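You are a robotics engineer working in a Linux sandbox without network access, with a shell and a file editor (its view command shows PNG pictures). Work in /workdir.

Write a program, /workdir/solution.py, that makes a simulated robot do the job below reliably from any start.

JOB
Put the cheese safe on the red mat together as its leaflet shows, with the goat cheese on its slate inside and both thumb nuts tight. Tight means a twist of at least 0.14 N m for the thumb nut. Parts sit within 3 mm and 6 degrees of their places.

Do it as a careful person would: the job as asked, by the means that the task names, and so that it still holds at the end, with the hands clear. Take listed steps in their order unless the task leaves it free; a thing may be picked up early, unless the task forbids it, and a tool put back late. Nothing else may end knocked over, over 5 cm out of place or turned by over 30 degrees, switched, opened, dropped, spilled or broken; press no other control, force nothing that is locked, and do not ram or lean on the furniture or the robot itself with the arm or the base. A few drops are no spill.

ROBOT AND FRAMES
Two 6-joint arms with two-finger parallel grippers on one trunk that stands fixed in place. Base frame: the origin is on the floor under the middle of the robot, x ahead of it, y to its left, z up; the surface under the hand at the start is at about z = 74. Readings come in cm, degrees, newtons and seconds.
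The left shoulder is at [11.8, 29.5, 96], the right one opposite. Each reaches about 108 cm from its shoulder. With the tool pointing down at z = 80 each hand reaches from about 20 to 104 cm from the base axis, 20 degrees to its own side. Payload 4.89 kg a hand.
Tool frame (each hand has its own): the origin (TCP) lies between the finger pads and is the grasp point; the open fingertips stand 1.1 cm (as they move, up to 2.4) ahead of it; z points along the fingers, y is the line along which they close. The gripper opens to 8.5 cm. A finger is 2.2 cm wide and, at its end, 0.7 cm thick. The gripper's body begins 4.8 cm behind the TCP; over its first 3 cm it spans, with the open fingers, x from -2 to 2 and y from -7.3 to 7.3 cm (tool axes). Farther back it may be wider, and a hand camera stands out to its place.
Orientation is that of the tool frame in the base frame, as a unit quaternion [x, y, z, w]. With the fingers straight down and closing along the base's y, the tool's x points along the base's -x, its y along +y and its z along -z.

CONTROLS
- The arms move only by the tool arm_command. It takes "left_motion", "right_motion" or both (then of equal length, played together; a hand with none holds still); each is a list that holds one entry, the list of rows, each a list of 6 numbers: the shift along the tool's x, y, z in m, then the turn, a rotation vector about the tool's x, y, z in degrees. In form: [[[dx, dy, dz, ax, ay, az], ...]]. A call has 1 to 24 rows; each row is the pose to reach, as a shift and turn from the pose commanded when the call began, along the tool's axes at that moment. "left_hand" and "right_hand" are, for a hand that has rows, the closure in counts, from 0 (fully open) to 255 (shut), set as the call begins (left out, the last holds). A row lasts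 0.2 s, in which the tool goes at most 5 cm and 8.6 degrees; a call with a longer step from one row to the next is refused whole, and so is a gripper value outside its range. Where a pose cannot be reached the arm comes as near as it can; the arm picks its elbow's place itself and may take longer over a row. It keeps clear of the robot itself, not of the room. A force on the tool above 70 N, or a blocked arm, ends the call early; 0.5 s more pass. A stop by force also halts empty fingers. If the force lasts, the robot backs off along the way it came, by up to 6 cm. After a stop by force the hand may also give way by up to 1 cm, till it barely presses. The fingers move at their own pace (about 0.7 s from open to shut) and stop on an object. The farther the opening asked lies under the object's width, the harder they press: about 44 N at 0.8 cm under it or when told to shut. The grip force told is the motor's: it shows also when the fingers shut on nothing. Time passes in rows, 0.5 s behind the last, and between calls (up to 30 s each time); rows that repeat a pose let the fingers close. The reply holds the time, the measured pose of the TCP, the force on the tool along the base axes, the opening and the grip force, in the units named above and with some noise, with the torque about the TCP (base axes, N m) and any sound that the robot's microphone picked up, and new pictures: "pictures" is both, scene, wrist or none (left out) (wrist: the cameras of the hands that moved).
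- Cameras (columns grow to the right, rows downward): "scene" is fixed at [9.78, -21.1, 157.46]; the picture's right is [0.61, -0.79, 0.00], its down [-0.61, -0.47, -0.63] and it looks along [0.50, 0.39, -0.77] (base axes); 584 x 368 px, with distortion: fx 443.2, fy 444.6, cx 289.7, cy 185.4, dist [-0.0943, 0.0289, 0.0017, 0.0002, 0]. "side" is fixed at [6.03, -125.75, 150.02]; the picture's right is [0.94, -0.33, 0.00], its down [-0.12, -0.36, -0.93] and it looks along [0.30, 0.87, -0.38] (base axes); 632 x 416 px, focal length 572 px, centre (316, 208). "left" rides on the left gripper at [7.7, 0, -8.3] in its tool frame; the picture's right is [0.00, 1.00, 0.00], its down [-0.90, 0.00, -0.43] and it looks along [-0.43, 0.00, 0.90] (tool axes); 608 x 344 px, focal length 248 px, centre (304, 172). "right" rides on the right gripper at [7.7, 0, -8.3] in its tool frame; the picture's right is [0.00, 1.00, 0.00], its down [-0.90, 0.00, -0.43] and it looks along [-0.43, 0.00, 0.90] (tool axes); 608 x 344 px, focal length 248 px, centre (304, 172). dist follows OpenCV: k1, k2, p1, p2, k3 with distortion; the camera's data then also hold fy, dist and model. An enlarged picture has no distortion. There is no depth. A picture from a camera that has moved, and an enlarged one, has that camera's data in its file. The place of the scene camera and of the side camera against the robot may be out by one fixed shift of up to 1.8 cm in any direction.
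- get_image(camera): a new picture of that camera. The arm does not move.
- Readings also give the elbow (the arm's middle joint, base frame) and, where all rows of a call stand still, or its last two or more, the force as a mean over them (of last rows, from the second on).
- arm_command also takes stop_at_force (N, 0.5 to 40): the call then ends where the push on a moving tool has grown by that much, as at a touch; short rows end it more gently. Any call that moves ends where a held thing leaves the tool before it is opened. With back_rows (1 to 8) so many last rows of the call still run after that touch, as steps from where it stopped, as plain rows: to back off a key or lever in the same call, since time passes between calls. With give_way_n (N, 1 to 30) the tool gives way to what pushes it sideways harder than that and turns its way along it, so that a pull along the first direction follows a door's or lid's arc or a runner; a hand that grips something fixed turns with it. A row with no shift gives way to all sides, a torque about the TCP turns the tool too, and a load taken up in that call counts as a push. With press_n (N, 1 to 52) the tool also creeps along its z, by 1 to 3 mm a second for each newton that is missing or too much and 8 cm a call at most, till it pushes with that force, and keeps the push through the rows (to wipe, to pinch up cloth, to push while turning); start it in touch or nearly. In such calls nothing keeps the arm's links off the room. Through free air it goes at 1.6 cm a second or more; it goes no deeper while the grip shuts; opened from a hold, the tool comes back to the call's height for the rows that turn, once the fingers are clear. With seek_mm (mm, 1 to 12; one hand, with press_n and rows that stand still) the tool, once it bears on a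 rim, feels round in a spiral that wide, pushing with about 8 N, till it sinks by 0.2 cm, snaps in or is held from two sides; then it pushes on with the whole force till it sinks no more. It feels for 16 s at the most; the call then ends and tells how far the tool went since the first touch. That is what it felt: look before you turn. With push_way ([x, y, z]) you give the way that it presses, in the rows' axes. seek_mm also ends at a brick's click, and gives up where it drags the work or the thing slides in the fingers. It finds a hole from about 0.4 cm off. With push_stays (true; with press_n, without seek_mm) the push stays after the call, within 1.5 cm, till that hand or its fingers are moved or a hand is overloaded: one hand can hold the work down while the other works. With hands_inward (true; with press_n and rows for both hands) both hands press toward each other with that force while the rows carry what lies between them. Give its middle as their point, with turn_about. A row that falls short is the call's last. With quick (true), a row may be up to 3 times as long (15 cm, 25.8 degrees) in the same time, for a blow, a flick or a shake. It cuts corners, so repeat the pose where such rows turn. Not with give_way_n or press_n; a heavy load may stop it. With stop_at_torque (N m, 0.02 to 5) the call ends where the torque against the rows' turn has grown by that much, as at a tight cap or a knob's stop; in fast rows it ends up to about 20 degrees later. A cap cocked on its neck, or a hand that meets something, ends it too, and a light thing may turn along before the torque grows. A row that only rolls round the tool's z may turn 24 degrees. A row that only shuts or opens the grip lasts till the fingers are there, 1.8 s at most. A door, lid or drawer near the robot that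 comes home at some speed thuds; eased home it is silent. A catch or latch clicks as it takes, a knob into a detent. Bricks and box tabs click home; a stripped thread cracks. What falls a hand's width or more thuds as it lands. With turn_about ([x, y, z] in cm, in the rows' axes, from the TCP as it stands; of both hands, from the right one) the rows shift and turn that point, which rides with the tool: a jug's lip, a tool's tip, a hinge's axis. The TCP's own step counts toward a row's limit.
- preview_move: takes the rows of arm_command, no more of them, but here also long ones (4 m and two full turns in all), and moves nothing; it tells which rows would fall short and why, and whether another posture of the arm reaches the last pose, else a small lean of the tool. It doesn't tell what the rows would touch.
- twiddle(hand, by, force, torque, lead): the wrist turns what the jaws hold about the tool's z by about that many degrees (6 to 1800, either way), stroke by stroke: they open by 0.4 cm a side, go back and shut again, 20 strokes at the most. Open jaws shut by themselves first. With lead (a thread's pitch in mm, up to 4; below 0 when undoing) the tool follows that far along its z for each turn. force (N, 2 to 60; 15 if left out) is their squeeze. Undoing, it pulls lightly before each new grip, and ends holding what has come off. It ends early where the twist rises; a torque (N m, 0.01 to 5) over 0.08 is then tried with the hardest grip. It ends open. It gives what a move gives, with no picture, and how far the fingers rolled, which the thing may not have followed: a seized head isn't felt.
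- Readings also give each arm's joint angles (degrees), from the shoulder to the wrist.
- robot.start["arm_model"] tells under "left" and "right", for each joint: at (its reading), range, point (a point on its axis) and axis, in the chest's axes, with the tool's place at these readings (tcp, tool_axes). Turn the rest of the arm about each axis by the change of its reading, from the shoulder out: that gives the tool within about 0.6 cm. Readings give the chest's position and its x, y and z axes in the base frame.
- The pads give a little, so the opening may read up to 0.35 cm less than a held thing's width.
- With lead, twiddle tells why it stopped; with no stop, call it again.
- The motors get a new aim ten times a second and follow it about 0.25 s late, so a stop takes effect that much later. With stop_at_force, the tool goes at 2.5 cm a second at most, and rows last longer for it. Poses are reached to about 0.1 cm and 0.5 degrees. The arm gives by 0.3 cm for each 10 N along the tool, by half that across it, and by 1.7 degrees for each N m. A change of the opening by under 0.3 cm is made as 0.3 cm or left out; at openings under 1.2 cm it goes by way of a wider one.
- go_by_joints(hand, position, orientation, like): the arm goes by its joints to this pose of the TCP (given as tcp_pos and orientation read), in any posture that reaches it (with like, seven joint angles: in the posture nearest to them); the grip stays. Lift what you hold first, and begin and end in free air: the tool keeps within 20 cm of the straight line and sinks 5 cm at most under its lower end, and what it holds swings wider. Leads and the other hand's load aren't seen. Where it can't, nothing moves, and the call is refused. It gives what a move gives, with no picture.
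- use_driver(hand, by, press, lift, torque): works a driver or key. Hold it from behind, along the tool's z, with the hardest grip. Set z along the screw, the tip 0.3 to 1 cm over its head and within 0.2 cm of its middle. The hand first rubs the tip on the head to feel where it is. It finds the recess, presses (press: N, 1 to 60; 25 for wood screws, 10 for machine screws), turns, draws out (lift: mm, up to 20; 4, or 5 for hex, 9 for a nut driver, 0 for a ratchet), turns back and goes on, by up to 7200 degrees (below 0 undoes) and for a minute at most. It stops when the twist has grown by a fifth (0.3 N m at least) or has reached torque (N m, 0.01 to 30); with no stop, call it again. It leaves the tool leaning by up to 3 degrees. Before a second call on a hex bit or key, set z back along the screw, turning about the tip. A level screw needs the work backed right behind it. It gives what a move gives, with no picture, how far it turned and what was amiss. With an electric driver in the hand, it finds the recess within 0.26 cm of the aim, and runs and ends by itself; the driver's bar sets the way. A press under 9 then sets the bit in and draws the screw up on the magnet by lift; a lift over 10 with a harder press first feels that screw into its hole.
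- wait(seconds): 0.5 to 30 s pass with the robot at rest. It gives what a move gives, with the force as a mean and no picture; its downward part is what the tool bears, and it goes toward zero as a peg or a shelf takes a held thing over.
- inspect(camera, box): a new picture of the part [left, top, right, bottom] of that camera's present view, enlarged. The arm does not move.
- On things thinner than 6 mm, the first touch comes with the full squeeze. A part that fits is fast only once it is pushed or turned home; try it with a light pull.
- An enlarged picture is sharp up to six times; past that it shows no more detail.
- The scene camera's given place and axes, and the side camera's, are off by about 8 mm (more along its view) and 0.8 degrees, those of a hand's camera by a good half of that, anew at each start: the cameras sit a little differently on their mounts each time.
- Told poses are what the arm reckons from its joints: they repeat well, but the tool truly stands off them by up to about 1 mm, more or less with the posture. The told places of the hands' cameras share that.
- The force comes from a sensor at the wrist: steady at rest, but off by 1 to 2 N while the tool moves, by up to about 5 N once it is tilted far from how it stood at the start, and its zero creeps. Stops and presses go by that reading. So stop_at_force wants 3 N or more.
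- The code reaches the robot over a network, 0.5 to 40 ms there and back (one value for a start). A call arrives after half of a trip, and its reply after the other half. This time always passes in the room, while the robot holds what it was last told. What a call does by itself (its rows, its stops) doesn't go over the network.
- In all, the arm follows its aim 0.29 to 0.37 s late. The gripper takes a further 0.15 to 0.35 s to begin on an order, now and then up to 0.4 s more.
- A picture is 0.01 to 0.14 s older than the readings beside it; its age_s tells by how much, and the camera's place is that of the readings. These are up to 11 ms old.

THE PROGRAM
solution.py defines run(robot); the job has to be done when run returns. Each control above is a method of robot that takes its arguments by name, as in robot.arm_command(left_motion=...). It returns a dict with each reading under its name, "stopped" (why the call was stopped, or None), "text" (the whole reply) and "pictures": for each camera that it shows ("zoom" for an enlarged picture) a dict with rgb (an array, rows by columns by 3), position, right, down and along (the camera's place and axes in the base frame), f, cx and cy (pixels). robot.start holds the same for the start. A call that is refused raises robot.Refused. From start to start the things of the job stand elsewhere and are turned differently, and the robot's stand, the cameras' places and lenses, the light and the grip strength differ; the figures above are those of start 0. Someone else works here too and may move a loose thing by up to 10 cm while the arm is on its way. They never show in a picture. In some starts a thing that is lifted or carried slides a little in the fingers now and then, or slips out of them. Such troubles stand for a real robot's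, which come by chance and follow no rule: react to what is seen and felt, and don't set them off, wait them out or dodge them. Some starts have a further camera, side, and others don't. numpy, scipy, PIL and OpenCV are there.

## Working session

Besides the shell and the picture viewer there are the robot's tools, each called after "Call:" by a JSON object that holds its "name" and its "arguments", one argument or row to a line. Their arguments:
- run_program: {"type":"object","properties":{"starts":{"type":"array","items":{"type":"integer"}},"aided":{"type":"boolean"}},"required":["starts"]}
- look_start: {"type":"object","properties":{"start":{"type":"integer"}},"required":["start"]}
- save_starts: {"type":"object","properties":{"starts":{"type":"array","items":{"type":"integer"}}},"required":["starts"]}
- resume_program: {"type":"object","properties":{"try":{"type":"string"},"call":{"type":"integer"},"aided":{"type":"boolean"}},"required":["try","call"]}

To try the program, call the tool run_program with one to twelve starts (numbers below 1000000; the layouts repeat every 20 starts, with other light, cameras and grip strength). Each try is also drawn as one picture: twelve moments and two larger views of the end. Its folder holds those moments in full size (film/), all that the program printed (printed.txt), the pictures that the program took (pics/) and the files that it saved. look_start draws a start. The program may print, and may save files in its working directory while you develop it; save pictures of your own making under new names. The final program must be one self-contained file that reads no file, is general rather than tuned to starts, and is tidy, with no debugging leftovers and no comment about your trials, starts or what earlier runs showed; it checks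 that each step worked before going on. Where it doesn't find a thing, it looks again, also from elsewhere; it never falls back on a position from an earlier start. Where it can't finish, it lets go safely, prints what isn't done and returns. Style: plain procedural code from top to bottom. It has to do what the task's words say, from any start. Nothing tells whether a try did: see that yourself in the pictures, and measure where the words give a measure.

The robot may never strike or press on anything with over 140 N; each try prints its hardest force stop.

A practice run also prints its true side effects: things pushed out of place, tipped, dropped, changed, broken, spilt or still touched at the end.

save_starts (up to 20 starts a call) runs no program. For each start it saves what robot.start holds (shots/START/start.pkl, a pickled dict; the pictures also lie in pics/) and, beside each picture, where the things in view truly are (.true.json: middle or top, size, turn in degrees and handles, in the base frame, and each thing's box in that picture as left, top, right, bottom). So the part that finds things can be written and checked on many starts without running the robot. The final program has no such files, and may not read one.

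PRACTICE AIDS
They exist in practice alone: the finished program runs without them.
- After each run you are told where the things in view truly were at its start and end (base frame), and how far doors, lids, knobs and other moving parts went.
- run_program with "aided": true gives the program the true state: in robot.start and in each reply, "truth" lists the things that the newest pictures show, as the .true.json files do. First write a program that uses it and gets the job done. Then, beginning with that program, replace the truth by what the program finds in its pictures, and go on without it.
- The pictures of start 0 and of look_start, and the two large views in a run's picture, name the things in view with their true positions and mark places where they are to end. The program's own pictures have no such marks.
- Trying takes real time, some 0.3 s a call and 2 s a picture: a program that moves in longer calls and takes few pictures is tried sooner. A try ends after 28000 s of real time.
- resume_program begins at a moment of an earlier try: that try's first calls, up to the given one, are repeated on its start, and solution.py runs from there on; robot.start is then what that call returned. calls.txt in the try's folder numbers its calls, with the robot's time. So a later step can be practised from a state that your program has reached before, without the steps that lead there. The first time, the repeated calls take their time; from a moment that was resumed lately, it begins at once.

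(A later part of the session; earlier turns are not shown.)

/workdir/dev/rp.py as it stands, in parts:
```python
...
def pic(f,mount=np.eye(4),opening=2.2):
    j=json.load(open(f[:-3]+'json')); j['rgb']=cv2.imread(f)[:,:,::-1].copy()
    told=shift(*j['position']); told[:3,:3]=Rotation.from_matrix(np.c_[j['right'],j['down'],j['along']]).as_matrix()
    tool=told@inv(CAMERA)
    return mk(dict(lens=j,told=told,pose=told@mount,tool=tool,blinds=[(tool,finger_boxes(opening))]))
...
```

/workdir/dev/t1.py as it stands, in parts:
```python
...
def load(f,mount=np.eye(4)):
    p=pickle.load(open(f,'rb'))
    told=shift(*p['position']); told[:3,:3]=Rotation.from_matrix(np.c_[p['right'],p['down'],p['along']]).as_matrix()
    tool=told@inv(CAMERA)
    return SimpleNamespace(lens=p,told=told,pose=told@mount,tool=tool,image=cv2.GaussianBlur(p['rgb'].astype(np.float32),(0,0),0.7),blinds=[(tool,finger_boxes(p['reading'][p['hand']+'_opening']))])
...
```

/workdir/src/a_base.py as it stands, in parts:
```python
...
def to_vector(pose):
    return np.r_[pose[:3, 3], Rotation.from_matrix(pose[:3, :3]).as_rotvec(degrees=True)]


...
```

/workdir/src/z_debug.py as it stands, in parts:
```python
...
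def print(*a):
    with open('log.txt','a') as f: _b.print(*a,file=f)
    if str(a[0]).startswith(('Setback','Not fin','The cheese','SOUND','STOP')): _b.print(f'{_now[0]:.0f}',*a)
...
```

```bash
cd /workdir; cat src/c_see.py src/d_find.py
```

```text
# ---------------------------------------------------------------- measuring in pictures

def look(hand, points=None):
    """A picture of the hand's camera; with points, an enlarged one of the region that they span."""
    if points is None:
        reply = hand.robot.get_image(camera=hand.name)
        picture = reply['pictures'][hand.name]
    else:
        height, width = hand.lens['rgb'].shape[:2]
        spots = project(hand.lens, apply(inv(hand.tool @ CAMERA @ hand.mount), points))
        half = np.clip(np.ptp(spots, axis=0) / 2 + 4, (width / 12, height / 12), (width / 2, height / 2))
        middle = np.clip((spots.min(0) + spots.max(0)) / 2, half, (width, height) - half)
        reply = hand.robot.inspect(camera=hand.name, box=[int(v) for v in (*(middle - half), *(middle + half))])
        picture = reply['pictures']['zoom']
    told = shift(*picture['position'])
    told[:3, :3] = Rotation.from_matrix(np.c_[picture['right'], picture['down'], picture['along']]).as_matrix()
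    tool = told @ inv(CAMERA)
    hand.drift += tool[:3, 3] - hand.tool[:3, 3]
    hand.tool = tool
    return SimpleNamespace(lens=picture, told=told, pose=told @ hand.mount, tool=tool,
                           image=cv2.GaussianBlur(picture['rgb'].astype(np.float32), (0, 0), 0.7),
                           blinds=[(tool, finger_boxes(hand.opening))])


def project(lens, points):
    """Pixels of points that are given in the camera's axes."""
    return lens['f'] * points[..., :2] / np.maximum(points[..., 2:], 0.5) + (lens['cx'], lens['cy'])


def sample(image, spots):
    spots = (spots - 0.5).astype(np.float32)
    return cv2.remap(image, spots[..., 0], spots[..., 1], cv2.INTER_CUBIC, borderMode=cv2.BORDER_REPLICATE)


def in_sight(view, points, blinds=(), margin=3):
    """Which points lie in the picture with none of the blinds, each a pose and its boxes, in front of them."""
    spots = project(view.lens, apply(inv(view.pose), points))
    seen = ((spots > margin) & (spots < np.array(view.image.shape[1::-1]) - margin)).all(axis=1)
    for pose, boxes in [*view.blinds, *blinds]:
        local = apply(inv(pose), points)[:, None]
        ray = apply(inv(pose), view.pose[:3, 3]) - local + 1e-9
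        near, far = (boxes[:, 0] + 0.012 - local) / ray, (boxes[:, 1] - 0.012 - local) / ray
        enter, leave = np.minimum(near, far).max(axis=2), np.maximum(near, far).min(axis=2)
        seen &= ~((leave > np.maximum(enter, 0)) & (enter < 1)).any(axis=1)
    return seen


def visible_edges(view, part, pose, blinds=()):
    """The part's edge points that show clearly, their pixels and normals, and the pixels to a cm there."""
    edges = part.edges[in_sight(view, apply(pose, part.edges[:, 0]), [(pose, part.solids), *blinds])]
    to_camera = inv(view.pose) @ pose
    spots, ahead, beyond_a, beyond_b = (project(view.lens, apply(to_camera, edges[:, 0] + offset))
                                        for offset in (0, 0.01 * edges[:, 1], edges[:, 2], edges[:, 3]))
    normals = (ahead - spots)[:, ::-1] * (1, -1) / (norm(ahead - spots, axis=1, keepdims=True) + 1e-9)
    clear = np.ones(len(edges), bool)
    to_eye = inv(to_camera)[:3, 3] - edges[:, 0]
    for beyond, inward in ((beyond_a, edges[:, 3]), (beyond_b, edges[:, 2])):
        faces_us = (inward * to_eye).sum(axis=1) < 0
        clear &= ~(faces_us & (abs(((beyond - spots) * normals).sum(axis=1)) < 3))
    scale = view.lens['f'] / apply(to_camera, edges[:, 0])[:, 2]
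    return edges[clear, 0], spots[clear], normals[clear], scale[clear]


def match_edges(view, part, pose, span, blinds):
    """Pairs each visible edge point with the best edge in the picture within span (cm) across it."""
    points, spots, normals, scale = visible_edges(view, part, pose, blinds)
    if len(points) < 5:
        return None
    reach = np.maximum(span * scale, 1.5)
    steps = np.arange(-np.ceil(reach.max()) - 2, np.ceil(reach.max()) + 2.1, 0.5)
    across = spots[:, None] + steps[:, None] * normals[:, None]
    profile = sum(sample(view.image, across + k * normals[:, None, ::-1] * (1, -1)) for k in (-1.5, 0, 1.5)) / 3
    slope, steps = norm(profile[:, 2:] - profile[:, :-2], axis=2), steps[2:-2]
    before, here, after = slope[:, :-2], slope[:, 1:-1], slope[:, 2:]
    peaks = here * ((here >= before) & (here > after) & (abs(steps) <= reach[:, None]))
    best = np.arange(len(points)), (peaks * np.exp(-(steps / reach[:, None]) ** 2)).argmax(axis=1)
    bend = np.minimum(before[best] - 2 * here[best] + after[best], -1e-6)
    offset = steps[best[1]] + np.clip(0.25 * (before[best] - after[best]) / bend, -0.5, 0.5)
    return SimpleNamespace(view=view, points=points, spots=spots + offset[:, None] * normals, normals=normals,
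                           scale=scale, weight=np.clip((peaks[best] - 3) / 12, 0, 1))


def edge_errors(match, camera, pose):
    spots = project(match.view.lens, apply(inv(camera) @ pose, match.points))
    return ((spots - match.spots) * match.normals).sum(axis=1) / match.scale


def solve(matches, errors_of, values, slack, span):
    """Robust least squares. The values are expected at zero, give or take their slack."""
    trust = np.concatenate([m.weight * 30 / max(len(m.points), 100) / (0.015 ** 2 + (0.4 / m.scale) ** 2)
                            for m in matches])
    prior = np.diag(1 / np.square(slack))
    errors = errors_of(values)
    slopes = np.array([errors_of(values + 1e-4 * unit) - errors for unit in np.eye(len(values))]).T / 1e-4
    change = np.zeros(len(values))
    for _ in range(6):
        weighted = slopes.T * trust / (1 + ((errors + slopes @ change) / (0.35 * span)) ** 2)
        change = -np.linalg.solve(weighted @ slopes + prior, weighted @ errors + prior @ values)
    return values + change


def fit(views, part, guess, slack, blinds=(), spans=(0.35, 0.2, 0.1, 0.06, 0.06)):
    """Lays the part's edges on those in the pictures. Gives its pose, the share of edges found, and the matches."""
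    values = np.zeros(6)
    for span in spans:
        matches = [match_edges(view, part, guess @ from_vector(values), span, blinds) for view in views]
        matches = [match for match in matches if match]
        if not matches:
            return guess, 0.0, []
        values = solve(matches, lambda v: np.concatenate(
            [edge_errors(m, m.view.pose, guess @ from_vector(v)) for m in matches]), values, slack, span)
    pose = guess @ from_vector(values)
    found = [(m.weight > 0.15) & (abs(edge_errors(m, m.view.pose, pose)) < 0.03 + 0.5 / m.scale) for m in matches]
    return pose, np.concatenate(found).mean(), matches


def edge_field(image, blur):
    """For each pixel, how clearly an edge runs near it, times the cosine and sine of twice its normal's angle."""
    dx, dy = (cv2.Sobel(image, cv2.CV_32F, *order, scale=1 / 8) for order in ((1, 0), (0, 1)))
    field = np.dstack([(dx * dx - dy * dy).sum(axis=2), 2 * (dx * dy).sum(axis=2)])
    return cv2.GaussianBlur(field / ((dx * dx + dy * dy).sum(axis=2, keepdims=True) + 50), (0, 0), blur)


def seek(view, part, guess, radius, swing, blinds=(), step=0.2, axis=2):
    """Tries turns of the guess about one of its axes, with shifts across it. Gives the pose whose edges fit best."""
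    pixels = step * view.lens['f'] / max(apply(inv(view.pose), guess[:3, 3])[2], 5)
    field = edge_field(view.image, max(0.5 * pixels, 0.6)) @ (1, 1j)
    ticks = step * np.arange(-round(radius / step), round(radius / step) + 1)
    offsets = np.insert([pair for pair in product(ticks, ticks) if norm(pair) < radius + 0.01], axis, 0, axis=1)
    stride = np.degrees(1.5 * step / abs(part.edges[:, 0]).max())
    turns = int(swing / stride + 0.5)
    best = -1.0, guess
    for angle in stride * np.arange(-turns, turns + 1):
        pose = guess @ turn(*(angle * np.eye(3)[axis]))
        points, _, normals, _ = visible_edges(view, part, pose, blinds)
        if len(points) < 5:
            continue
        few = slice(None, None, len(points) // 200 + 1)
        spots = project(view.lens, apply(inv(view.pose) @ pose, points[few] + offsets[:, None])).astype(int)
        seen = field[spots[..., 1].clip(0, field.shape[0] - 1), spots[..., 0].clip(0, field.shape[1] - 1)]
        scores = (seen * (normals[few, 0] - 1j * normals[few, 1]) ** 2).real.mean(axis=1)
        if scores.max() > best[0]:
            best = scores.max(), pose @ shift(*offsets[scores.argmax()])
    return best[1]


def locate(views, part, guess, radius, swing, slack, blinds=(), axis=2):
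    """Measures a part that is near the guess. Gives its pose and the share of its edges found."""
    slack = slack if part.period else (*slack[:5], 0.01)
    swing = swing if part.period or axis != 2 else 0
    starts = guess, seek(views[0], part, guess, radius, swing, blinds, 0.1, axis)
    results = [fit(views, part, start, slack, blinds, (0.2, 0.1, 0.06, 0.06)) for start in starts]
    pose, share, matches = max(results, key=lambda result: result[1])
    return pose, share if sum(len(match.points) for match in matches) > 24 else 0.0


def outline(part, pose, margin=0.0):
    """The corners of a box round the part."""
    low, high = part.edges[:, 0].min(axis=0) - margin, part.edges[:, 0].max(axis=0) + margin
    return apply(pose, list(product(*zip(low, high))))


def eye_pose(target, distance, yaw, slant):
    """The tool's pose from which the camera looks at the target, slanting away from straight down."""
    camera = shift(*target) @ turn(z=yaw) @ turn(y=-slant) @ DOWN @ shift(z=-distance) @ turn(z=90)
    return camera @ inv(CAMERA)


# ---------------------------------------------------------------- finding things on the table

CELL = 0.25
PLAN = np.stack(np.meshgrid(np.arange(22, 100, CELL), np.arange(-62, 52, CELL), indexing='ij'), axis=-1)


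def likeness(view, tint):
    """How well each pixel agrees with a tint: redness, yellowness and brightness against the table's white."""
    pixels = view.image[::4, ::4].reshape(-1, 3)
    low, high = np.percentile(pixels.min(axis=1), (75, 95))
    white = np.median(pixels[(pixels.min(axis=1) >= low) & (pixels.min(axis=1) <= high)], axis=0)
    red, green, blue = np.log(np.maximum(view.image, 3) / white).transpose(2, 0, 1)
    return np.float32(np.exp(-0.5 * norm((np.dstack([red - green, green - blue, green]) - tint[0]) / tint[1], axis=2) ** 4))


def uncovered(view, blinds=(), margin=0.0):
    """Marks the pixels that none of the blinds covers."""
    mask = np.pad(np.ones(np.subtract(view.image.shape[:2], 4), np.float32), 2)
    for pose, boxes in [*view.blinds, *blinds]:
        for low, high in boxes:
            corners = apply(inv(view.pose) @ pose, list(product(*zip(low - margin, high + margin))))
            cv2.fillConvexPoly(mask, cv2.convexHull(project(view.lens, corners).astype(np.int32)), 0)
    return mask


def cut_below(boxes, z):
    return np.maximum(boxes[boxes[:, 1, 2] > z], (-np.inf, -np.inf, z))


def from_above(view, image, z, stride=1):
    """Lays the picture on the plan of the table, as if all that it shows were at the height z."""
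    plan = PLAN[::stride, ::stride]
    return sample(image, project(view.lens, apply(inv(view.pose), np.dstack([plan, np.full(plan.shape[:2], z)]))))


def likely_places(views, part, foot, blinds=()):
    """Where the part may stand, by the outline and colour of its top. Gives scores and poses, the best first."""
    total, weight = 0, 0.7
    blinds = [(pose, cut_below(boxes, foot + part.face - pose[2, 3])) for pose, boxes in blinds]
    for view in views:
        image, colour, seen = (from_above(view, layer, foot + part.face) for layer in (
            view.image, likeness(view, part.tint), uncovered(view, blinds, 0.3)))
        total += seen[..., None] * np.dstack([edge_field(image, 0.8), colour])
        weight += seen[..., None]
    rim = part.edges[(abs(part.edges[:, 0, 2] - part.face) < 0.15) & (part.edges[:, 1, 2] == 0)]
    reach = norm(rim[:, 0, :2], axis=1).max()
    half, yaws, scores = int(reach / CELL) + 2, np.arange(0, part.period or 1, np.degrees(0.3 / reach)), []
    for yaw in yaws:
        points, along = (apply(turn(z=yaw), rim[:, k])[:, :2] for k in (0, 1))
        kernels = np.zeros((3, 2 * half + 1, 2 * half + 1), np.float32)
        values = along[:, 0] ** 2 - along[:, 1] ** 2, -2 * along[:, 0] * along[:, 1], 1
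        for kernel, value, size in zip(kernels, values, (1, 1, 0.7)):
            np.add.at(kernel, tuple(np.rint(size * points / CELL).astype(int).T + half), value / np.float32(len(rim)))
        straight, slanted, colour = (cv2.filter2D(layer, -1, kernel)
                                     for layer, kernel in zip(cv2.split(total / weight), kernels))
        scores.append((straight + slanted) * colour)
    best = np.max(scores, axis=0)
    peaks = zip(*np.nonzero((best == cv2.dilate(best, np.ones((13, 13)))) & (best > 0.03)))
    return sorted(((best[at], shift(*PLAN[at], foot) @ turn(z=yaws[np.argmax([s[at] for s in scores])]))
                   for at in peaks), key=lambda place: -place[0])


def clutter(views):
    """Points on the top of the other things on the table: of the space in which every view sees a strange colour."""
    masks = []
    for view in views:
        usual = np.max([likeness(view, tint) for tint in (PLAIN, RED_MAT, YELLOW_MAT, WOOD, BLUE)], axis=0)
        strange = cv2.dilate(cv2.erode(np.float32(usual < 0.5), np.ones((5, 5))), np.ones((7, 7)))
        masks.append(np.dstack([strange, 1 - strange]) * uncovered(view)[..., None])
    solid, top = True, TABLE
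    for z in TABLE + np.arange(1, 16):
        strange, usual = cv2.split(sum(from_above(view, mask, z, 2) for view, mask in zip(views, masks)))
        solid = solid & (strange > 0.5) & (usual < 0.5)
        top = top + solid
    return np.dstack([PLAN[::2, ::2], top])[top > TABLE + 1]
```

```bash
cd /workdir; cat src/e_steps.py src/z_debug.py
```

```text
# ---------------------------------------------------------------- surveying

def frame_model(fitted):
    """The part by which the frame is best seen once these parts are on it, and its seat."""
    return next(((part, seat) for part, seat in fitted if part is ROOF), (FRAME, np.eye(4)))


def built(job, but=None, more=()):
    """The frame and what is on it, as blinds."""
    return [(job.frame @ seat, part.solids) for part, seat in [(FRAME, np.eye(4)), *job.done, *more] if part is not but]


def photograph_table(job):
    """Pictures of the whole table from both hands, each time from other places."""
    sway, views = (0, 0, 1, -1)[job.surveys % 4], []
    job.surveys += 1
    for hand in job.hands:
        park(hand)
    for hand in job.hands:
        for x in (50, 66, 82):
            target = x - 5 * abs(sway), (17 + 7 * sway) * hand.side - 3, TABLE
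            travel(hand, within_reach(hand, eye_pose(target, 41, 20 * sway, 12)))
            views.append(look(hand))
        park(hand)
    return views


def follow_frame(job, views):
    """Takes note of it if the frame has been moved."""
    model, seat = frame_model(job.done)
    for score, pose in likely_places(views, model, TABLE + seat[2, 3]):
        if score > 0.12 and apart(pose, job.frame) < 12:
            turned = wrap(yaw_of(pose) - yaw_of(job.frame), 90)
            if apart(pose, job.frame) > 0.5 or abs(turned) > 2.5:
                job.frame = shift(*pose[:2, 3], TABLE) @ turn(z=yaw_of(job.frame) + turned)
            return


def loose_places(job, views, part):
    """Where loose parts of this kind seem to be, on the table or on the frame, the likeliest first."""
    places, taken = [], [job.frame @ seat for other, seat in job.done if other is part]
    for foot in part.feet:
        for score, pose in likely_places(views, part, TABLE + foot, built(job)):
            if (abs((inv(job.frame) @ pose)[:2, 3]).max() < 6.4) == (foot > 0.5):
                known = any(other is part and apart(pose, place) < 1 for other, place in job.loose or ())
                places.append((score * 1.5 ** known * 0.7 ** sum(apart(pose, m) < 1.5 for m in job.misses), pose))
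    found = []
    for score, pose in sorted(places, key=lambda place: -place[0]):
        if score > 0.08 and all(apart(pose, other) > 2 for other in taken + found):
            found.append(pose)
    return found


def survey(job):
    """Finds the frame, the parts that are still loose, and whatever else stands on the table."""
    views = photograph_table(job)
    follow_frame(job, views)
    loose = []
    for part in (SLATE, CHEESE, PANEL, ROOF, NUT):
        count = sum(other is part for other, _ in STEPS[len(job.done):])
        loose += [(part, pose) for pose in (loose_places(job, views, part)[:count] if count else ())]
    job.clutter, job.loose = clutter(views), loose


# ---------------------------------------------------------------- the frame and the cameras

def calibrate(job, hand):
    """Finds how the hand's camera sits on its mount, by looking at the frame from all round. Gives the views."""
    matches, heading = [], arm_plane(hand, job.frame @ DOWN)[0]
    for index, roll in enumerate(np.linspace(-140, 140, 7)):
        distance, slant = ((25, 25.5), (33, 12))[index % 2]
        tool = within_reach(hand, eye_pose(job.frame[:3, 3] + (0, 0, 6), distance, heading + roll, slant))
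        (move if index else travel)(hand, tool)
        view = look(hand, outline(FRAME, job.frame, 1.5))
        starts = [seek(view, FRAME, shift(z=z) @ job.frame, 2.5, 6, step=0.25) for z in (-1.2, -0.4, 0.4, 1.2)]
        _, share, found = max((fit([view], FRAME, start, (1, 1, 1, 0.5, 0.5, 8)) for start in starts),
                              key=lambda result: result[1])
        matches += found if share > 0.7 else []
        if index > len(matches) + 1:
            raise Setback('the frame is not where it seemed to be')
    values, guess = np.zeros(12), at_height(job.frame, TABLE)
    for span in (1, 0.3, 0.1, 0.06):
        values = solve(matches, lambda v: np.concatenate(
            [edge_errors(m, m.view.told @ from_vector(v[6:]), guess @ from_vector(v[:6])) for m in matches]),
            values, (2, 2, 0.05, 0.1, 0.1, 10) + (0.5,) * 6, span)
    job.frame, hand.mount = guess @ from_vector(values[:6]), from_vector(values[6:])
    hand.table = job.frame[2, 3]
    for match in matches:
        match.view.pose = match.view.told @ hand.mount
    park(hand)
    return [match.view for match in matches]


def turn_to_studs(job, views):
    """Turns the frame's axes to suit STEPS: brass studs on the first diagonal, and the dowel (-, +) the far one."""
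    yellowness = np.zeros(4)
    for view, (index, (x, y)) in product(views, enumerate(CORNERS)):
        pin = apply(inv(view.pose) @ job.frame, [[(x, y, z) for z in np.linspace(10.3, 11.3, 6)]])
        _, green, blue = sample(view.image, project(view.lens, pin))[0].T + 10
        yellowness[index] += np.median(np.log(green / blue))
    first = int(yellowness[1::2].sum() > yellowness[::2].sum())
    job.frame = max((job.frame @ turn(z=quarter) for quarter in QUARTERS[first::2]),
                    key=lambda pose: apply(pose, (-POST, POST, 0))[0])
    print('studs', yellowness / len(views), to_vector(job.frame))


def find_frame(job):
    places = likely_places(photograph_table(job), FRAME, TABLE)
    if not places:
        raise Setback('the frame is not to be seen')
    job.frame = max(places, key=lambda place: place[0] * 0.5 ** sum(apart(place[1], m) < 2 for m in job.misses))[1]
    job.misses.append(job.frame)
    for hand in job.hands:
        views = calibrate(job, hand)
    job.misses.clear()
    turn_to_studs(job, views)


def measure_frame(job, hand, views, more=()):
    """Renews the frame's pose as this hand sees it. Tells whether the frame was recognised."""
    model, seat = frame_model([*job.done, *more])
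    blinds = built(job, model, more) + ([(views[0].tool @ hand.grip, hand.part.solids)] if hand.part else [])
    pose, share = locate(views, model, at_height(upright(job.frame), hand.table) @ seat, 0.8, 3,
                         (1, 1, 0.03, 0.06, 0.06, 8), blinds)
    if share > 0.58:
        job.frame = pose @ inv(seat)
    return share > 0.58


# ---------------------------------------------------------------- gripping

def grip_of(part, yaw):
    """The tool's pose on the part."""
    return shift(z=part.tips + tips_ahead(part.width)) @ turn(z=yaw) @ DOWN


def top_points(blinds):
    return np.vstack([apply(pose, list(product(*(np.linspace(a, b, int((b - a) / 0.5) + 2)
                                                 for a, b in zip(low[:2], high[:2])), high[2:])))
                      for pose, boxes in blinds for low, high in boxes])


def clearance(tool, opening, obstacles):
    """The least gap between the hand and the tops of the obstacles; below zero if it would come down on them."""
    boxes = np.vstack([finger_boxes(opening), [box(*limits) for limits in HAND_BODY]])
    points = apply(inv(tool), obstacles[norm(obstacles[:, :2] - tool[:2, 3], axis=1) < 16])[:, None]
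    beside = np.maximum(boxes[:, 0, :2] - points[..., :2], points[..., :2] - boxes[:, 1, :2]).max(axis=2)
    return np.maximum(beside, points[..., 2] - boxes[:, 1, 2]).min(initial=3.0)


def choose_grip(job, hand, part, pose, others):
    """The turn of the hand that keeps it clearest of other things and lets its camera see the part."""
    beyond = norm(job.clutter[:, :2] - pose[:2, 3], axis=1) > part.width / 2 + 0.8
    obstacles = np.vstack([job.clutter[beyond], top_points(others)])

    def merit(yaw):
        tool = pose @ grip_of(part, yaw)
        view = SimpleNamespace(lens=hand.lens, image=hand.lens['rgb'], pose=shift(z=4) @ tool @ CAMERA, blinds=others)
        tried = sum(apart(tool, miss) < 1.5 and abs(wrap(yaw_of(tool @ inv(miss)))) < 25 for miss in job.misses)
        return (min(clearance(tool, part.gape, obstacles), 2.0) + in_sight(view, apply(pose, part.edges[:, 0])).mean()
                - 0.6 * abs(wrist_roll(hand, tool) / 150) ** 3 - 1.5 * tried)

    yaw = max((yaw for yaw in range(0, 360, part.period or 10)
               if abs(wrist_roll(hand, pose @ grip_of(part, yaw))) < 160), key=merit)
    print('grip', part.name, hand.name, to_vector(pose)[[0, 1, 2, 5]], 'roll', round(wrist_roll(hand, pose @ grip_of(part, yaw))),
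          'clear', round(clearance(pose @ grip_of(part, yaw), part.gape, obstacles), 2))
    return yaw


def choose_hand(job, *places):
    """The hand that reaches these places best. The other one makes way."""
    hand = max(job.hands, key=lambda h: min(spare_reach(h, at_height(p @ DOWN, TRAVEL_HEIGHT)) for p in places))
    for other in job.hands:
        if other is not hand:
            park(other)
    return hand


def reach_for(job, hand, part, pose, height_slack=0.08):
    """Brings the open fingers down round the part, measuring it on the way. Gives its pose."""
    others = built(job) + [(place, other.solids) for other, place in job.loose]
    others = [(place, boxes) for place, boxes in others if boxes is not part.solids or apart(place, pose) > 1]
    yaw = choose_grip(job, hand, part, pose, others)
    job.misses.append(pose @ grip_of(part, yaw))
    pose = shift(z=hand.table - TABLE) @ pose
    set_fingers(hand, part.gape)
    for height in (min(12.0, 95 - (pose @ grip_of(part, 0))[2, 3]), part.top - part.tips + 1.0):
        travel(hand, within_reach(hand, shift(z=height) @ pose @ grip_of(part, yaw)))
        pose, share = locate([look(hand, outline(part, pose, 1.5))], part, pose, 1.2, 6,
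                             (1, 1, height_slack, 1, 1, 8), others)
        pose = upright(pose)
        if share < 0.6:
            raise Setback(f'the {part.name} is not where it seemed to be')
    goal = pose @ grip_of(part, yaw)
    settle(hand, shift(z=height) @ goal, [(1, 0, 2), (-1, 0, 2)], 0.06)
    if not lower(hand, goal[2, 3], 0.4) and hand.tool[2, 3] > goal[2, 3] + 0.25:
        raise Setback(f'the hand met something on its way down to the {part.name}')
    job.misses.pop()
    return pose


def close_on(hand, part, squeeze):
    set_fingers(hand, part.width - squeeze)
    if abs(hand.opening - part.width) > 0.2:
        set_fingers(hand, part.gape)
        raise Setback(f'the fingers did not close on the {part.name}')


def pick(job, hand, part, pose):
    reach_for(job, hand, part, pose)
    close_on(hand, part, part.squeeze)
    hand.part, hand.grip, hand.source = part, inv(grip_of(part, 0)), hand.tool
    rise(hand)


def measure_grip(job, hand, views):
    """Renews the part's pose in the fingers, where it may have slid or swung. Tells whether it was recognised."""
    tool = views[0].tool
    pose, share = locate(views, hand.part, tool @ hand.grip, 1.8, 8, (0.4, 0.04, 0.3, 0.3, 4, 0.3), built(job), 1)
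    if share > 0.6:
        hand.grip = inv(tool) @ pose
    print('in hand', to_vector(grip_of(hand.part, 0) @ inv(tool) @ pose), round(share, 2))
    return share > 0.6


def release(hand):
    part, hand.part = hand.part, None
    set_fingers(hand, part.gape)


def put_back(hand):
    """Sets what the hand holds down where it was picked up."""
    goal = hand.source @ inv(grip_of(hand.part, 0)) @ inv(hand.grip)
    travel(hand, shift(z=4) @ goal)
    for aside in (0, 0.15, -0.15, 0):
        settle(hand, shift(z=2) @ goal @ shift(y=aside), outline(hand.part, hand.grip)[::2], 0.06)
        lower(hand, goal[2, 3] - 0.3, 0.2)
        if hand.tool[2, 3] < goal[2, 3] + 0.3:
            break
    release(hand)
    rise(hand)


# ---------------------------------------------------------------- putting parts on the frame

def over_seat(job, hand, seat, height):
    """The tool's pose that holds the part at this height over its seat."""
    return job.frame @ shift(z=height) @ seat @ inv(hand.grip)


def height_over(job, hand, seat):
    return (inv(job.frame @ seat) @ hand.tool @ hand.grip)[2, 3]


def take_sight(job, hand, seat, closeup):
    """Measures the part in the fingers and the frame. The close-up spans the given points about the seat."""
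    views = [look(hand), look(hand, apply(job.frame @ seat, closeup))]
    if not measure_grip(job, hand, views):
        raise Setback(f'the {hand.part.name} is askew in the fingers')
    if not measure_frame(job, hand, views):
        raise Setback('the frame is not where it was')


def line_up(job, hand, seat, height, within):
    goal, points = over_seat(job, hand, seat, height), outline(hand.part, hand.grip)[::2]
    move(hand, goal, 1.0)
    settle(hand, goal, points if hand.part.period else hand.grip[None, :3, 3], within)


def lower_to(job, hand, seat, height, step, force=4.0):
    arrived = lower(hand, hand.tool[2, 3] - height_over(job, hand, seat) + height, step, force)
    print('lowered', arrived, to_vector(inv(job.frame @ seat) @ hand.tool @ hand.grip))
    return arrived


def is_home(job, hand, seat, limit):
    """Whether the part is down on its seat. It may be lower than reckoned, if it has slid."""
    if height_over(job, hand, seat) > limit:
        measure_grip(job, hand, [look(hand)])
    return height_over(job, hand, seat) < limit


def put_inside(job, hand, seat):
    """Lowers the slate or the cheese between the posts."""
    travel(hand, over_seat(job, hand, seat, 13.3 - seat[2, 3]))
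    take_sight(job, hand, seat, outline(FRAME, inv(seat)))
    travel(hand, over_seat(job, hand, seat, 2.0))
    take_sight(job, hand, seat, [(-6.5, -4, 0), (-6.5, 4, 0), (2, 0, 4)])
    line_up(job, hand, seat, 1.0, 0.04)
    lower_to(job, hand, seat, -0.3, 0.08)
    return is_home(job, hand, seat, 0.33)


def put_panel(job, hand, seat):
    travel(hand, within_reach(hand, over_seat(job, hand, seat, 11.5)))
    take_sight(job, hand, seat, [(-6.5, -1.5, 8.6), (-6.5, 1.5, 8.6), (-3, 0, 17.8)])
    line_up(job, hand, seat, 10.0, 0.04)
    if lower_to(job, hand, seat, 9.1, 0.3) and lower_to(job, hand, seat, 7.9, 0.1):
        if lower_to(job, hand, seat, 0.5, 0.4, 8):
            lower_to(job, hand, seat, -0.3, 0.08)
    return is_home(job, hand, seat, 2.0)


def put_roof(job, hand, seat):
    travel(hand, over_seat(job, hand, seat, 3.5) @ shift(x=-3.3))
    take_sight(job, hand, seat, [(-6.8, -7, 0), (-6.8, 7, 0), (-1.5, -6.8, 4.4), (-1.5, 6.8, 4.4)])
    move(hand, over_seat(job, hand, seat, 3.3), 1.0)
    line_up(job, hand, seat, 2.2, 0.04)
    lower_to(job, hand, seat, -0.3, 0.1)
    return is_home(job, hand, seat, 0.5)


def put_nut(job, hand, seat):
    travel(hand, within_reach(hand, over_seat(job, hand, seat, 4.0)))
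    take_sight(job, hand, seat, [(-1.5, -1.5, 0), (-1.5, 1.5, 0), (1.5, 0, 5.6)])
    line_up(job, hand, seat, 1.5, 0.03)
    lower_to(job, hand, seat, -0.3, 0.08)
    return is_home(job, hand, seat, 0.85)


def sits(job, hand, part, seat, highest):
    """Whether the part is on its seat, no higher than that, as seen from two sides."""
    rise(hand)
    for yaw in (0, 40):
        views = []
        for aside in (-7, 7):
            eye = eye_pose(job.frame[:3, 3] + (0, 0, 9), 23, yaw_of(hand.tool @ DOWN) + yaw * (aside < 0), 25.5)
            travel(hand, within_reach(hand, eye @ shift(y=aside)))
            views.append(look(hand, outline(FRAME, job.frame, 2.0)))
        if measure_frame(job, hand, views, [(part, seat)]):
            pose, share = locate(views, part, job.frame @ seat @ shift(z=highest - 0.25), 0.4, 3,
                                 (0.15, 0.15, 0.3, 0.7, 0.7, 2), built(job))
            off = to_vector(inv(job.frame @ seat @ shift(z=part.top / 2)) @ pose @ shift(z=part.top / 2))
            print('sits', part.name, off, round(share, 2))
            if share > 0.55 and norm(off[:2]) < 0.25 and -0.25 < off[2] < highest and norm(off[3:]) < 4:
                return True
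    return False


def fetch_and_put(job, part, seat):
    """Gives the hand that did it. A part that lies on the frame is taken before any other."""
    loose = [item for item in job.loose if item[0] is part]
    if not loose:
        raise Setback(f'no {part.name} is to be seen')
    _, pose = item = min(loose, key=lambda item: item[1][2, 3] < TABLE + 0.7)
    job.loose = [other for other in job.loose if other is not item]
    hand = choose_hand(job, pose, job.frame @ seat)
    pick(job, hand, part, pose)
    seat = min((seat @ turn(z=yaw) for yaw in range(0, 360, part.period or 90)),
               key=lambda turned: abs(wrist_roll(hand, job.frame @ turned @ inv(hand.grip))))
    put = {PANEL.name: put_panel, ROOF.name: put_roof, NUT.name: put_nut}.get(part.name, put_inside)
    if not any(put(job, hand, seat) for _ in range(5)):
        raise Setback(f'the {part.name} does not go into its place')
    release(hand)
    return hand


def install(job, part, seat):
    """Puts a part on its seat, unless an earlier try has left it there, and sees that it sits."""
    highest = 0.8 if part is NUT else 0.25
    if job.attempt and sits(job, choose_hand(job, job.frame @ seat), part, seat, highest):
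        job.loose = [item for item in job.loose if item[0] is not part or apart(item[1], job.frame @ seat) > 2]
    elif not sits(job, fetch_and_put(job, part, seat), part, seat, highest):
        raise Setback(f'the {part.name} does not sit in its place')
    job.done.append((part, seat))


# ---------------------------------------------------------------- tightening

TWIST = 0.2


def twist_of(hand):
    return hand.reply[hand.name + '_ft_torque'][2]


def tighten(job, seat):
    """Runs a nut down its stud with light strokes, then turns it tight with a hard grip."""
    hand = choose_hand(job, job.frame @ seat)
    reach_for(job, hand, NUT, at_height(job.frame, TABLE) @ seat @ shift(z=0.4), 0.3)
    for _ in range(5):
        reply = note(hand, hand.robot.twiddle(hand=hand.name, by=1800, force=15, torque=0.06, lead=1.0))
        print('twiddle', reply['stopped'], reply['fingers rolled'], reply['strokes'], to_vector(hand.tool @ DOWN), hand.opening, twist_of(hand))
        if reply['stopped']:
            break
    set_fingers(hand, NUT.gape)
    move(hand, turn_in_place(hand.tool, 40 - wrist_roll(hand, hand.tool)))
    zero = twist_of(hand)
    close_on(hand, NUT, NUT.width)
    print('zero', zero, twist_of(hand), hand.reply[hand.name + '_contact_force'])
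    for _ in range(40):
        if abs(twist_of(hand) - zero) > TWIST:
            break
        play(hand, [hand.tool @ turn(z=angle) for angle in (1, 2, 3, 3, 3)])
        print('twist', round(yaw_of(hand.tool @ DOWN), 1), twist_of(hand) - zero, hand.reply[hand.name + '_contact_force'], hand.opening)
    tight = abs(twist_of(hand) - zero) > TWIST
    set_fingers(hand, NUT.gape)
    if not sits(job, hand, NUT, seat, 0.25) or not tight:
        raise Setback('a thumb nut is not tight')


def turn_in_place(pose, yaw):
    return shift(*pose[:3, 3]) @ turn(z=yaw) @ shift(*-pose[:3, 3]) @ pose


# ---------------------------------------------------------------- the job

def free_hands(job):
    for hand in job.hands:
        with suppress(Setback):
            if hand.part:
                put_back(hand)
        if hand.part:
            release(hand)
        with suppress(Setback):
            park(hand)


def persist(job, step, *arguments):
    """Does a step. After a setback it frees the hands, surveys the table again and starts the step over."""
    for job.attempt in range(8):
        try:
            if job.attempt and job.loose is not None:
                survey(job)
            return step(job, *arguments)
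        except Setback as setback:
            print('Setback:', setback)
            free_hands(job)
    raise Setback('eight tries at one step failed')


def run(robot):
    job = SimpleNamespace(hands=[new_hand(robot, name) for name in ('left', 'right')], frame=None, loose=None,
                          clutter=None, done=[], misses=[], surveys=0, attempt=0)
    tight = 0
    try:
        persist(job, find_frame)
        persist(job, survey)
        for part, seat in STEPS:
            persist(job, install, part, seat)
            if part is NUT:
                persist(job, tighten, seat)
                tight += 1
        print('The cheese safe is together and both thumb nuts are tight.')
    except (Setback, robot.Refused) as reason:
        missing = ', '.join(part.name for part, _ in STEPS[len(job.done):]) or 'none'
        print(f'Not finished ({reason}). Parts not in place: {missing}. Thumb nuts not tight: {2 - tight}.')
    free_hands(job)

np.set_printoptions(precision=2,suppress=True,linewidth=200)
import pickle as _pk
import builtins as _b
def print(*a):
    with open('log.txt','a') as f: _b.print(*a,file=f)
    if str(a[0]).startswith(('Setback','Not fin','The cheese','SOUND','STOP')): _b.print(f'{_now[0]:.0f}',*a)
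_locate=locate; _n=[0]; _now=[0]; _fit=fit; _last=[]
def fit(*a,**k):
    r=_fit(*a,**k); _last.append(r); del _last[:-2]; return r
def locate(views,part,guess,*a,**k):
    pose,share=_locate(views,part,guess,*a,**k)
    ms=max(_last,key=lambda r:r[1])[2]; ims=[]
    for v in views:
        im=v.lens['rgb'][:,:,::-1].copy()
        for m in ms:
            if m.view is not v: continue
            u=project(m.view.lens,apply(inv(m.view.pose)@pose,m.points)); e=edge_errors(m,m.view.pose,pose)
            ok=(m.weight>0.15)&(abs(e)<0.03+0.5/m.scale)
            for p,o in zip(u,ok): cv2.circle(im,(int((p[0]-.5)*16),int((p[1]-.5)*16)),14,(0,255,0) if o else (255,0,255),-1,cv2.LINE_AA,4)
        ims.append(cv2.resize(im,(608,344)))
    _n[0]+=1
    cv2.imwrite(f'fit{_n[0]:03d}_{part.name[:5]}.jpg',np.hstack(ims[:2]),[cv2.IMWRITE_JPEG_QUALITY,88])
    if share<0.72: _pk.dump(([{k:x for k,x in vars(v).items() if k!='image'} for v in views],part.name,guess,a,k),open(f'fit{_n[0]:03d}.pkl','wb'))
    print(f'  [{_n[0]:03d} t={_now[0]:.0f} {part.name} {share:.2f}/{min(r[1] for r in _last):.2f} n={sum(len(m.points) for m in ms)} {to_vector(pose)}]')
    return pose,share
_note=note
def note(hand,r):
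    _now[0]=r['time']
    if r.get('heard'): print('SOUND',r['time'],r['heard'])
    if r.get('stopped') and 'as much as was asked' not in r['stopped']: print('STOP',r['time'],r['stopped'][:150],r[hand.name+'_tcp_pos'])
    return _note(hand,r)
_photo=photograph_table
def photograph_table(job):
    vs=_photo(job)
    cv2.imwrite(f'survey{job.surveys}.jpg',np.vstack([np.hstack([vs[i].lens['rgb'],vs[i+3].lens['rgb']]) for i in (2,1,0)])[:,:,::-1])
    _pk.dump(([{k:x for k,x in vars(v).items() if k!='image'} for v in vs],job.frame,len(job.done)),open(f'survey{job.surveys}.pkl','wb'))
    return vs
_survey=survey
def survey(job):
    _survey(job); print('SURVEY',job.surveys,to_vector(job.frame)[[0,1,5]],[(p.name,to_vector(q)[[0,1,2,5]].round(1).tolist()) for p,q in job.loose])
```

```bash
cd /workdir; cat dev/rp.py dev/n1.py dev/n2.py dev/x_head.py dev/x6.py; ls runs | tail -20; nproc; free -g
```

```text
import json,re,os
exec(open('/workdir/dev/off.py').read())
def pic(f,mount=np.eye(4),opening=2.2):
    j=json.load(open(f[:-3]+'json')); j['rgb']=cv2.imread(f)[:,:,::-1].copy()
    told=shift(*j['position']); told[:3,:3]=Rotation.from_matrix(np.c_[j['right'],j['down'],j['along']]).as_matrix()
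    tool=told@inv(CAMERA)
    return mk(dict(lens=j,told=told,pose=told@mount,tool=tool,blinds=[(tool,finger_boxes(opening))]))
def pics(d):
    calls=[l.split() for l in open(d+'/calls.txt')]
    fs=sorted(glob.glob(d+'/pics/*.png'),key=lambda f:int(f.split('/')[-1].split('_')[0])); fs=[f for f in fs if not f.split('/')[-1].startswith('000')]
    return list(zip(fs,[float(c[1]) for c in calls if c[-1] in('inspect','get_image')]))
def mounts(d):
    if os.path.exists(d+'/mounts.pkl'): return pickle.load(open(d+'/mounts.pkl','rb'))
    F=from_vector(np.array(re.search(r'studs \[.*?\] \[(.*?)\]',open(d+'/log.txt').read()).group(1).split(),float)); P=pics(d); out={}
    for name,k in(('left',6),('right',13)):
        ms=[]
        for f,t in P[k:k+7]:
            v=pic(f,opening=8.5); st=[seek(v,FRAME,shift(z=z)@F,2.5,6,step=.25) for z in(-1.2,-.4,.4,1.2)]
            _,sh,fo=max((fit([v],FRAME,s,(1,1,1,.5,.5,8)) for s in st),key=lambda r:r[1]); ms+=fo if sh>.7 else []
        x=np.zeros(12); g=at_height(upright(F),TABLE)
        for span in(1,.3,.1,.06):
            x=solve(ms,lambda v:np.concatenate([edge_errors(m,m.view.told@from_vector(v[6:]),g@from_vector(v[:6])) for m in ms]),x,(2,2,.05,.1,.1,10)+(.5,)*6,span)
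        out[name]=from_vector(x[6:])
    pickle.dump(out,open(d+'/mounts.pkl','wb')); return out
def fits(d):
    o=[]
    for l in open(d+'/log.txt'):
        m=re.match(r'\s+\[(\d+) t=(\d+) (.*?) ([\d.]+)/([\d.]+) n=(\d+) \[(.*?)\]',l)
        if m: o.append(SimpleNamespace(k=int(m[1]),t=int(m[2]),name=m[3],share=float(m[4]),n=int(m[6]),pose=from_vector(np.array(m[7].split(),float))))
    return o
exec(open('/workdir/dev/rp.py').read())
C=[]
for d in sorted(glob.glob('/workdir/runs/018_*')):
    M=mounts(d); P=pics(d); Fi=fits(d)
    for i,f in enumerate(Fi[:-1]):
        if f.name=='thumb nut' and f.pose[2,3]>88 and Fi[i+1].name=='roof':
            j=next(j for j,(p,t) in enumerate(P) if abs(t-f.t)<1 and 'zoom' not in p); h=P[j][0].split('_')[-1][:-4]
            C.append(dict(d=d,hand=h,M=M[h],wide=P[j][0],zoom=P[j+1][0],nut=f.pose,roof=Fi[i+1].pose,table=Fi[i-1].pose,before=P[j-1][0]))
pickle.dump(C,open('/workdir/dev/nuts.pkl','wb')); print(len(C))
exec(open('/workdir/dev/rp.py').read())
C=pickle.load(open('/workdir/dev/nuts.pkl','rb')); ims=[]
for c in C:
    v=pic(c['zoom'],c['M']); s=min((c['roof']@shift(x,y,1.6) for x,y in CORNERS),key=lambda p:apart(p,c['nut']))
    u=project(v.lens,apply(inv(v.pose),s[:3,3])).astype(int)
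    ims.append(cv2.resize(np.pad(v.lens['rgb'],((40,40),(40,40),(0,0)))[u[1]+5:u[1]+65,u[0]+10:u[0]+70,::-1],None,fx=3,fy=3,interpolation=cv2.INTER_CUBIC))
ims+=[ims[0]*0]*(-len(ims)%7)
cv2.imwrite('/tmp/m.png',np.vstack([np.hstack(ims[i:i+7]) for i in range(0,len(ims),7)]))
np.set_printoptions(precision=2,suppress=True,linewidth=200)
def truth(hand,tag=''):
    r=hand.reply; T={}
    for t in hand.robot.get_image(camera=hand.name)['truth']: T.setdefault(t['name'],[]).append(t)
    f=T['cheese safe frame'][0]; c=T.get('goat cheese box',[None])[0]
    n=min(T['thumb nut'],key=lambda t:norm(np.array(t['centre'])-hand.tool[:3,3]))
    print(tag,'| frame',f['centre'][:2],f['yaw'],f['tilt'],'ch',c and np.array(c['centre'][:2])-f['centre'][:2],'nut',n['centre'],n['yaw'],n['tilt'],'tool',hand.tool[:3,3],round(yaw_of(hand.tool@DOWN)),'tz',r[hand.name+'_ft_torque'][2],hand.opening)
    return f,n
def busy(robot):
    n=min(('left','right'),key=lambda n:robot.start[n+'_tcp_pos'][2])
    robot.start.setdefault('pictures',{}).setdefault(n,None)
    return new_hand(robot,n)
OFF=(-0.11,-0.11)
def run(robot):
    hand=busy(robot); stud=np.array([69.42,-9.13])
    goal=shift(*(stud+OFF+(.05,.01)),88.44)@turn(z=7)@DOWN
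    move(hand,shift(z=.5)@goal,1); settle(hand,goal,[(0,0,2)],.025); print(hand.tool[:3,3]-goal[:3,3]); truth(hand,'over')
    set_fingers(hand,3.8); truth(hand,'open')
018_start32
018_start33
018_start34
018_start35
018_start37
018_start38
019_start28
020_start28
021_start28
022_start28
023_start28
024_start28
025_start28
026_start28
027_start30
028_start28
029_start28
030_start28
031_start28
032_start28
2
               total        used        free      shared  buff/cache   available
Mem:               3           0           3           0           0           3
Swap:              0           0           0
```

View /tmp/m.png

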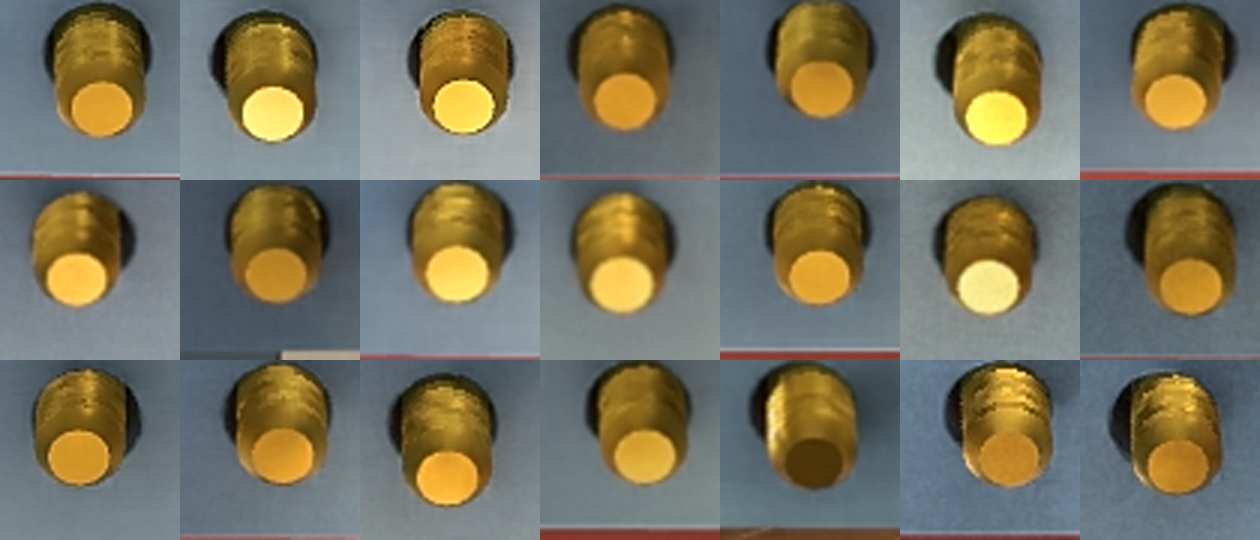

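```bash
cd /workdir; cat dev/off.py; cat > dev/n3.py <<'E'
exec(open('/workdir/dev/rp.py').read())
C=pickle.load(open('/workdir/dev/nuts.pkl','rb')); ims=[]
for c in C[:12:2]:
    v=pic(c['zoom'],c['M']); ims.append(v.lens['rgb'][:,:,::-1]); print(v.lens['rgb'].shape,v.lens['f'], to_vector(inv(v.tool)@c['nut']))
ims=[cv2.resize(i,(608,344)) for i in ims]
cv2.imwrite('/tmp/m.png',np.vstack([np.hstack(ims[i:i+2]) for i in range(0,len(ims),2)]))
E
python dev/n3.py
```

```text
import sys,pickle,time,glob
src=''.join(open('/workdir/src/'+f).read() for f in('a_base.py','b_arm.py','c_see.py','d_find.py'))
exec(src)
cv2.setNumThreads(1)
np.set_printoptions(precision=3,suppress=True,linewidth=200)
def mk(d,mount=None):
    v=SimpleNamespace(**d); v.image=cv2.GaussianBlur(v.lens['rgb'].astype(np.float32),(0,0),0.7)
    if mount is not None: v.pose=v.told@mount
    return v
def rundir(s): return glob.glob(f'/workdir/runs/01[456]_start{s}')[0]
def survey_data(s,mounts=None):
    v,t=pickle.load(open(rundir(s)+'/survey.pkl','rb'))
    return [mk(d,mounts and mounts[d['hand']]) for d in v],t
def calib_data(s): return [mk(d) for d in pickle.load(open(rundir(s)+'/calib.pkl','rb'))]
def true_poses(t,name): return [shift(*x['centre'][:2],x['foot_top_z'][0])@turn(z=x['yaw']) for x in t if x['name']==name]
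def draw(m,pose,k=2,im=None):
    if im is None: im=cv2.resize(m.view.lens['rgb'][:,:,::-1],None,fx=k,fy=k,interpolation=cv2.INTER_CUBIC)
    u=project(m.view.lens,apply(inv(m.view.pose)@pose,m.points)); e=edge_errors(m,m.view.pose,pose)
    ok=(m.weight>0.15)&(abs(e)<0.03+0.5/m.scale)
    for p,o in zip(u,ok): cv2.circle(im,(int((p[0]*k-.5)*16),int((p[1]*k-.5)*16)),18,(0,255,0) if o else (255,0,255),-1,cv2.LINE_AA,4)
    return im
(344, 608, 3) 854.9 [ -0.01   -0.003   2.762  -0.004 179.193   0.017]
(344, 608, 3) 822.0 [ -0.105  -0.007   2.791   0.004 178.763   0.052]
(344, 608, 3) 846.4 [ -0.029   0.      2.83   -0.001 177.909   0.045]
(344, 608, 3) 756.5 [ -0.019   0.009   2.634   0.001 179.177   0.108]
(344, 608, 3) 777.1 [  0.03    0.006   2.735   0.004 179.21    0.065]
(344, 608, 3) 822.0 [  0.055   0.031   2.67    0.001 179.321   0.02 ]
```

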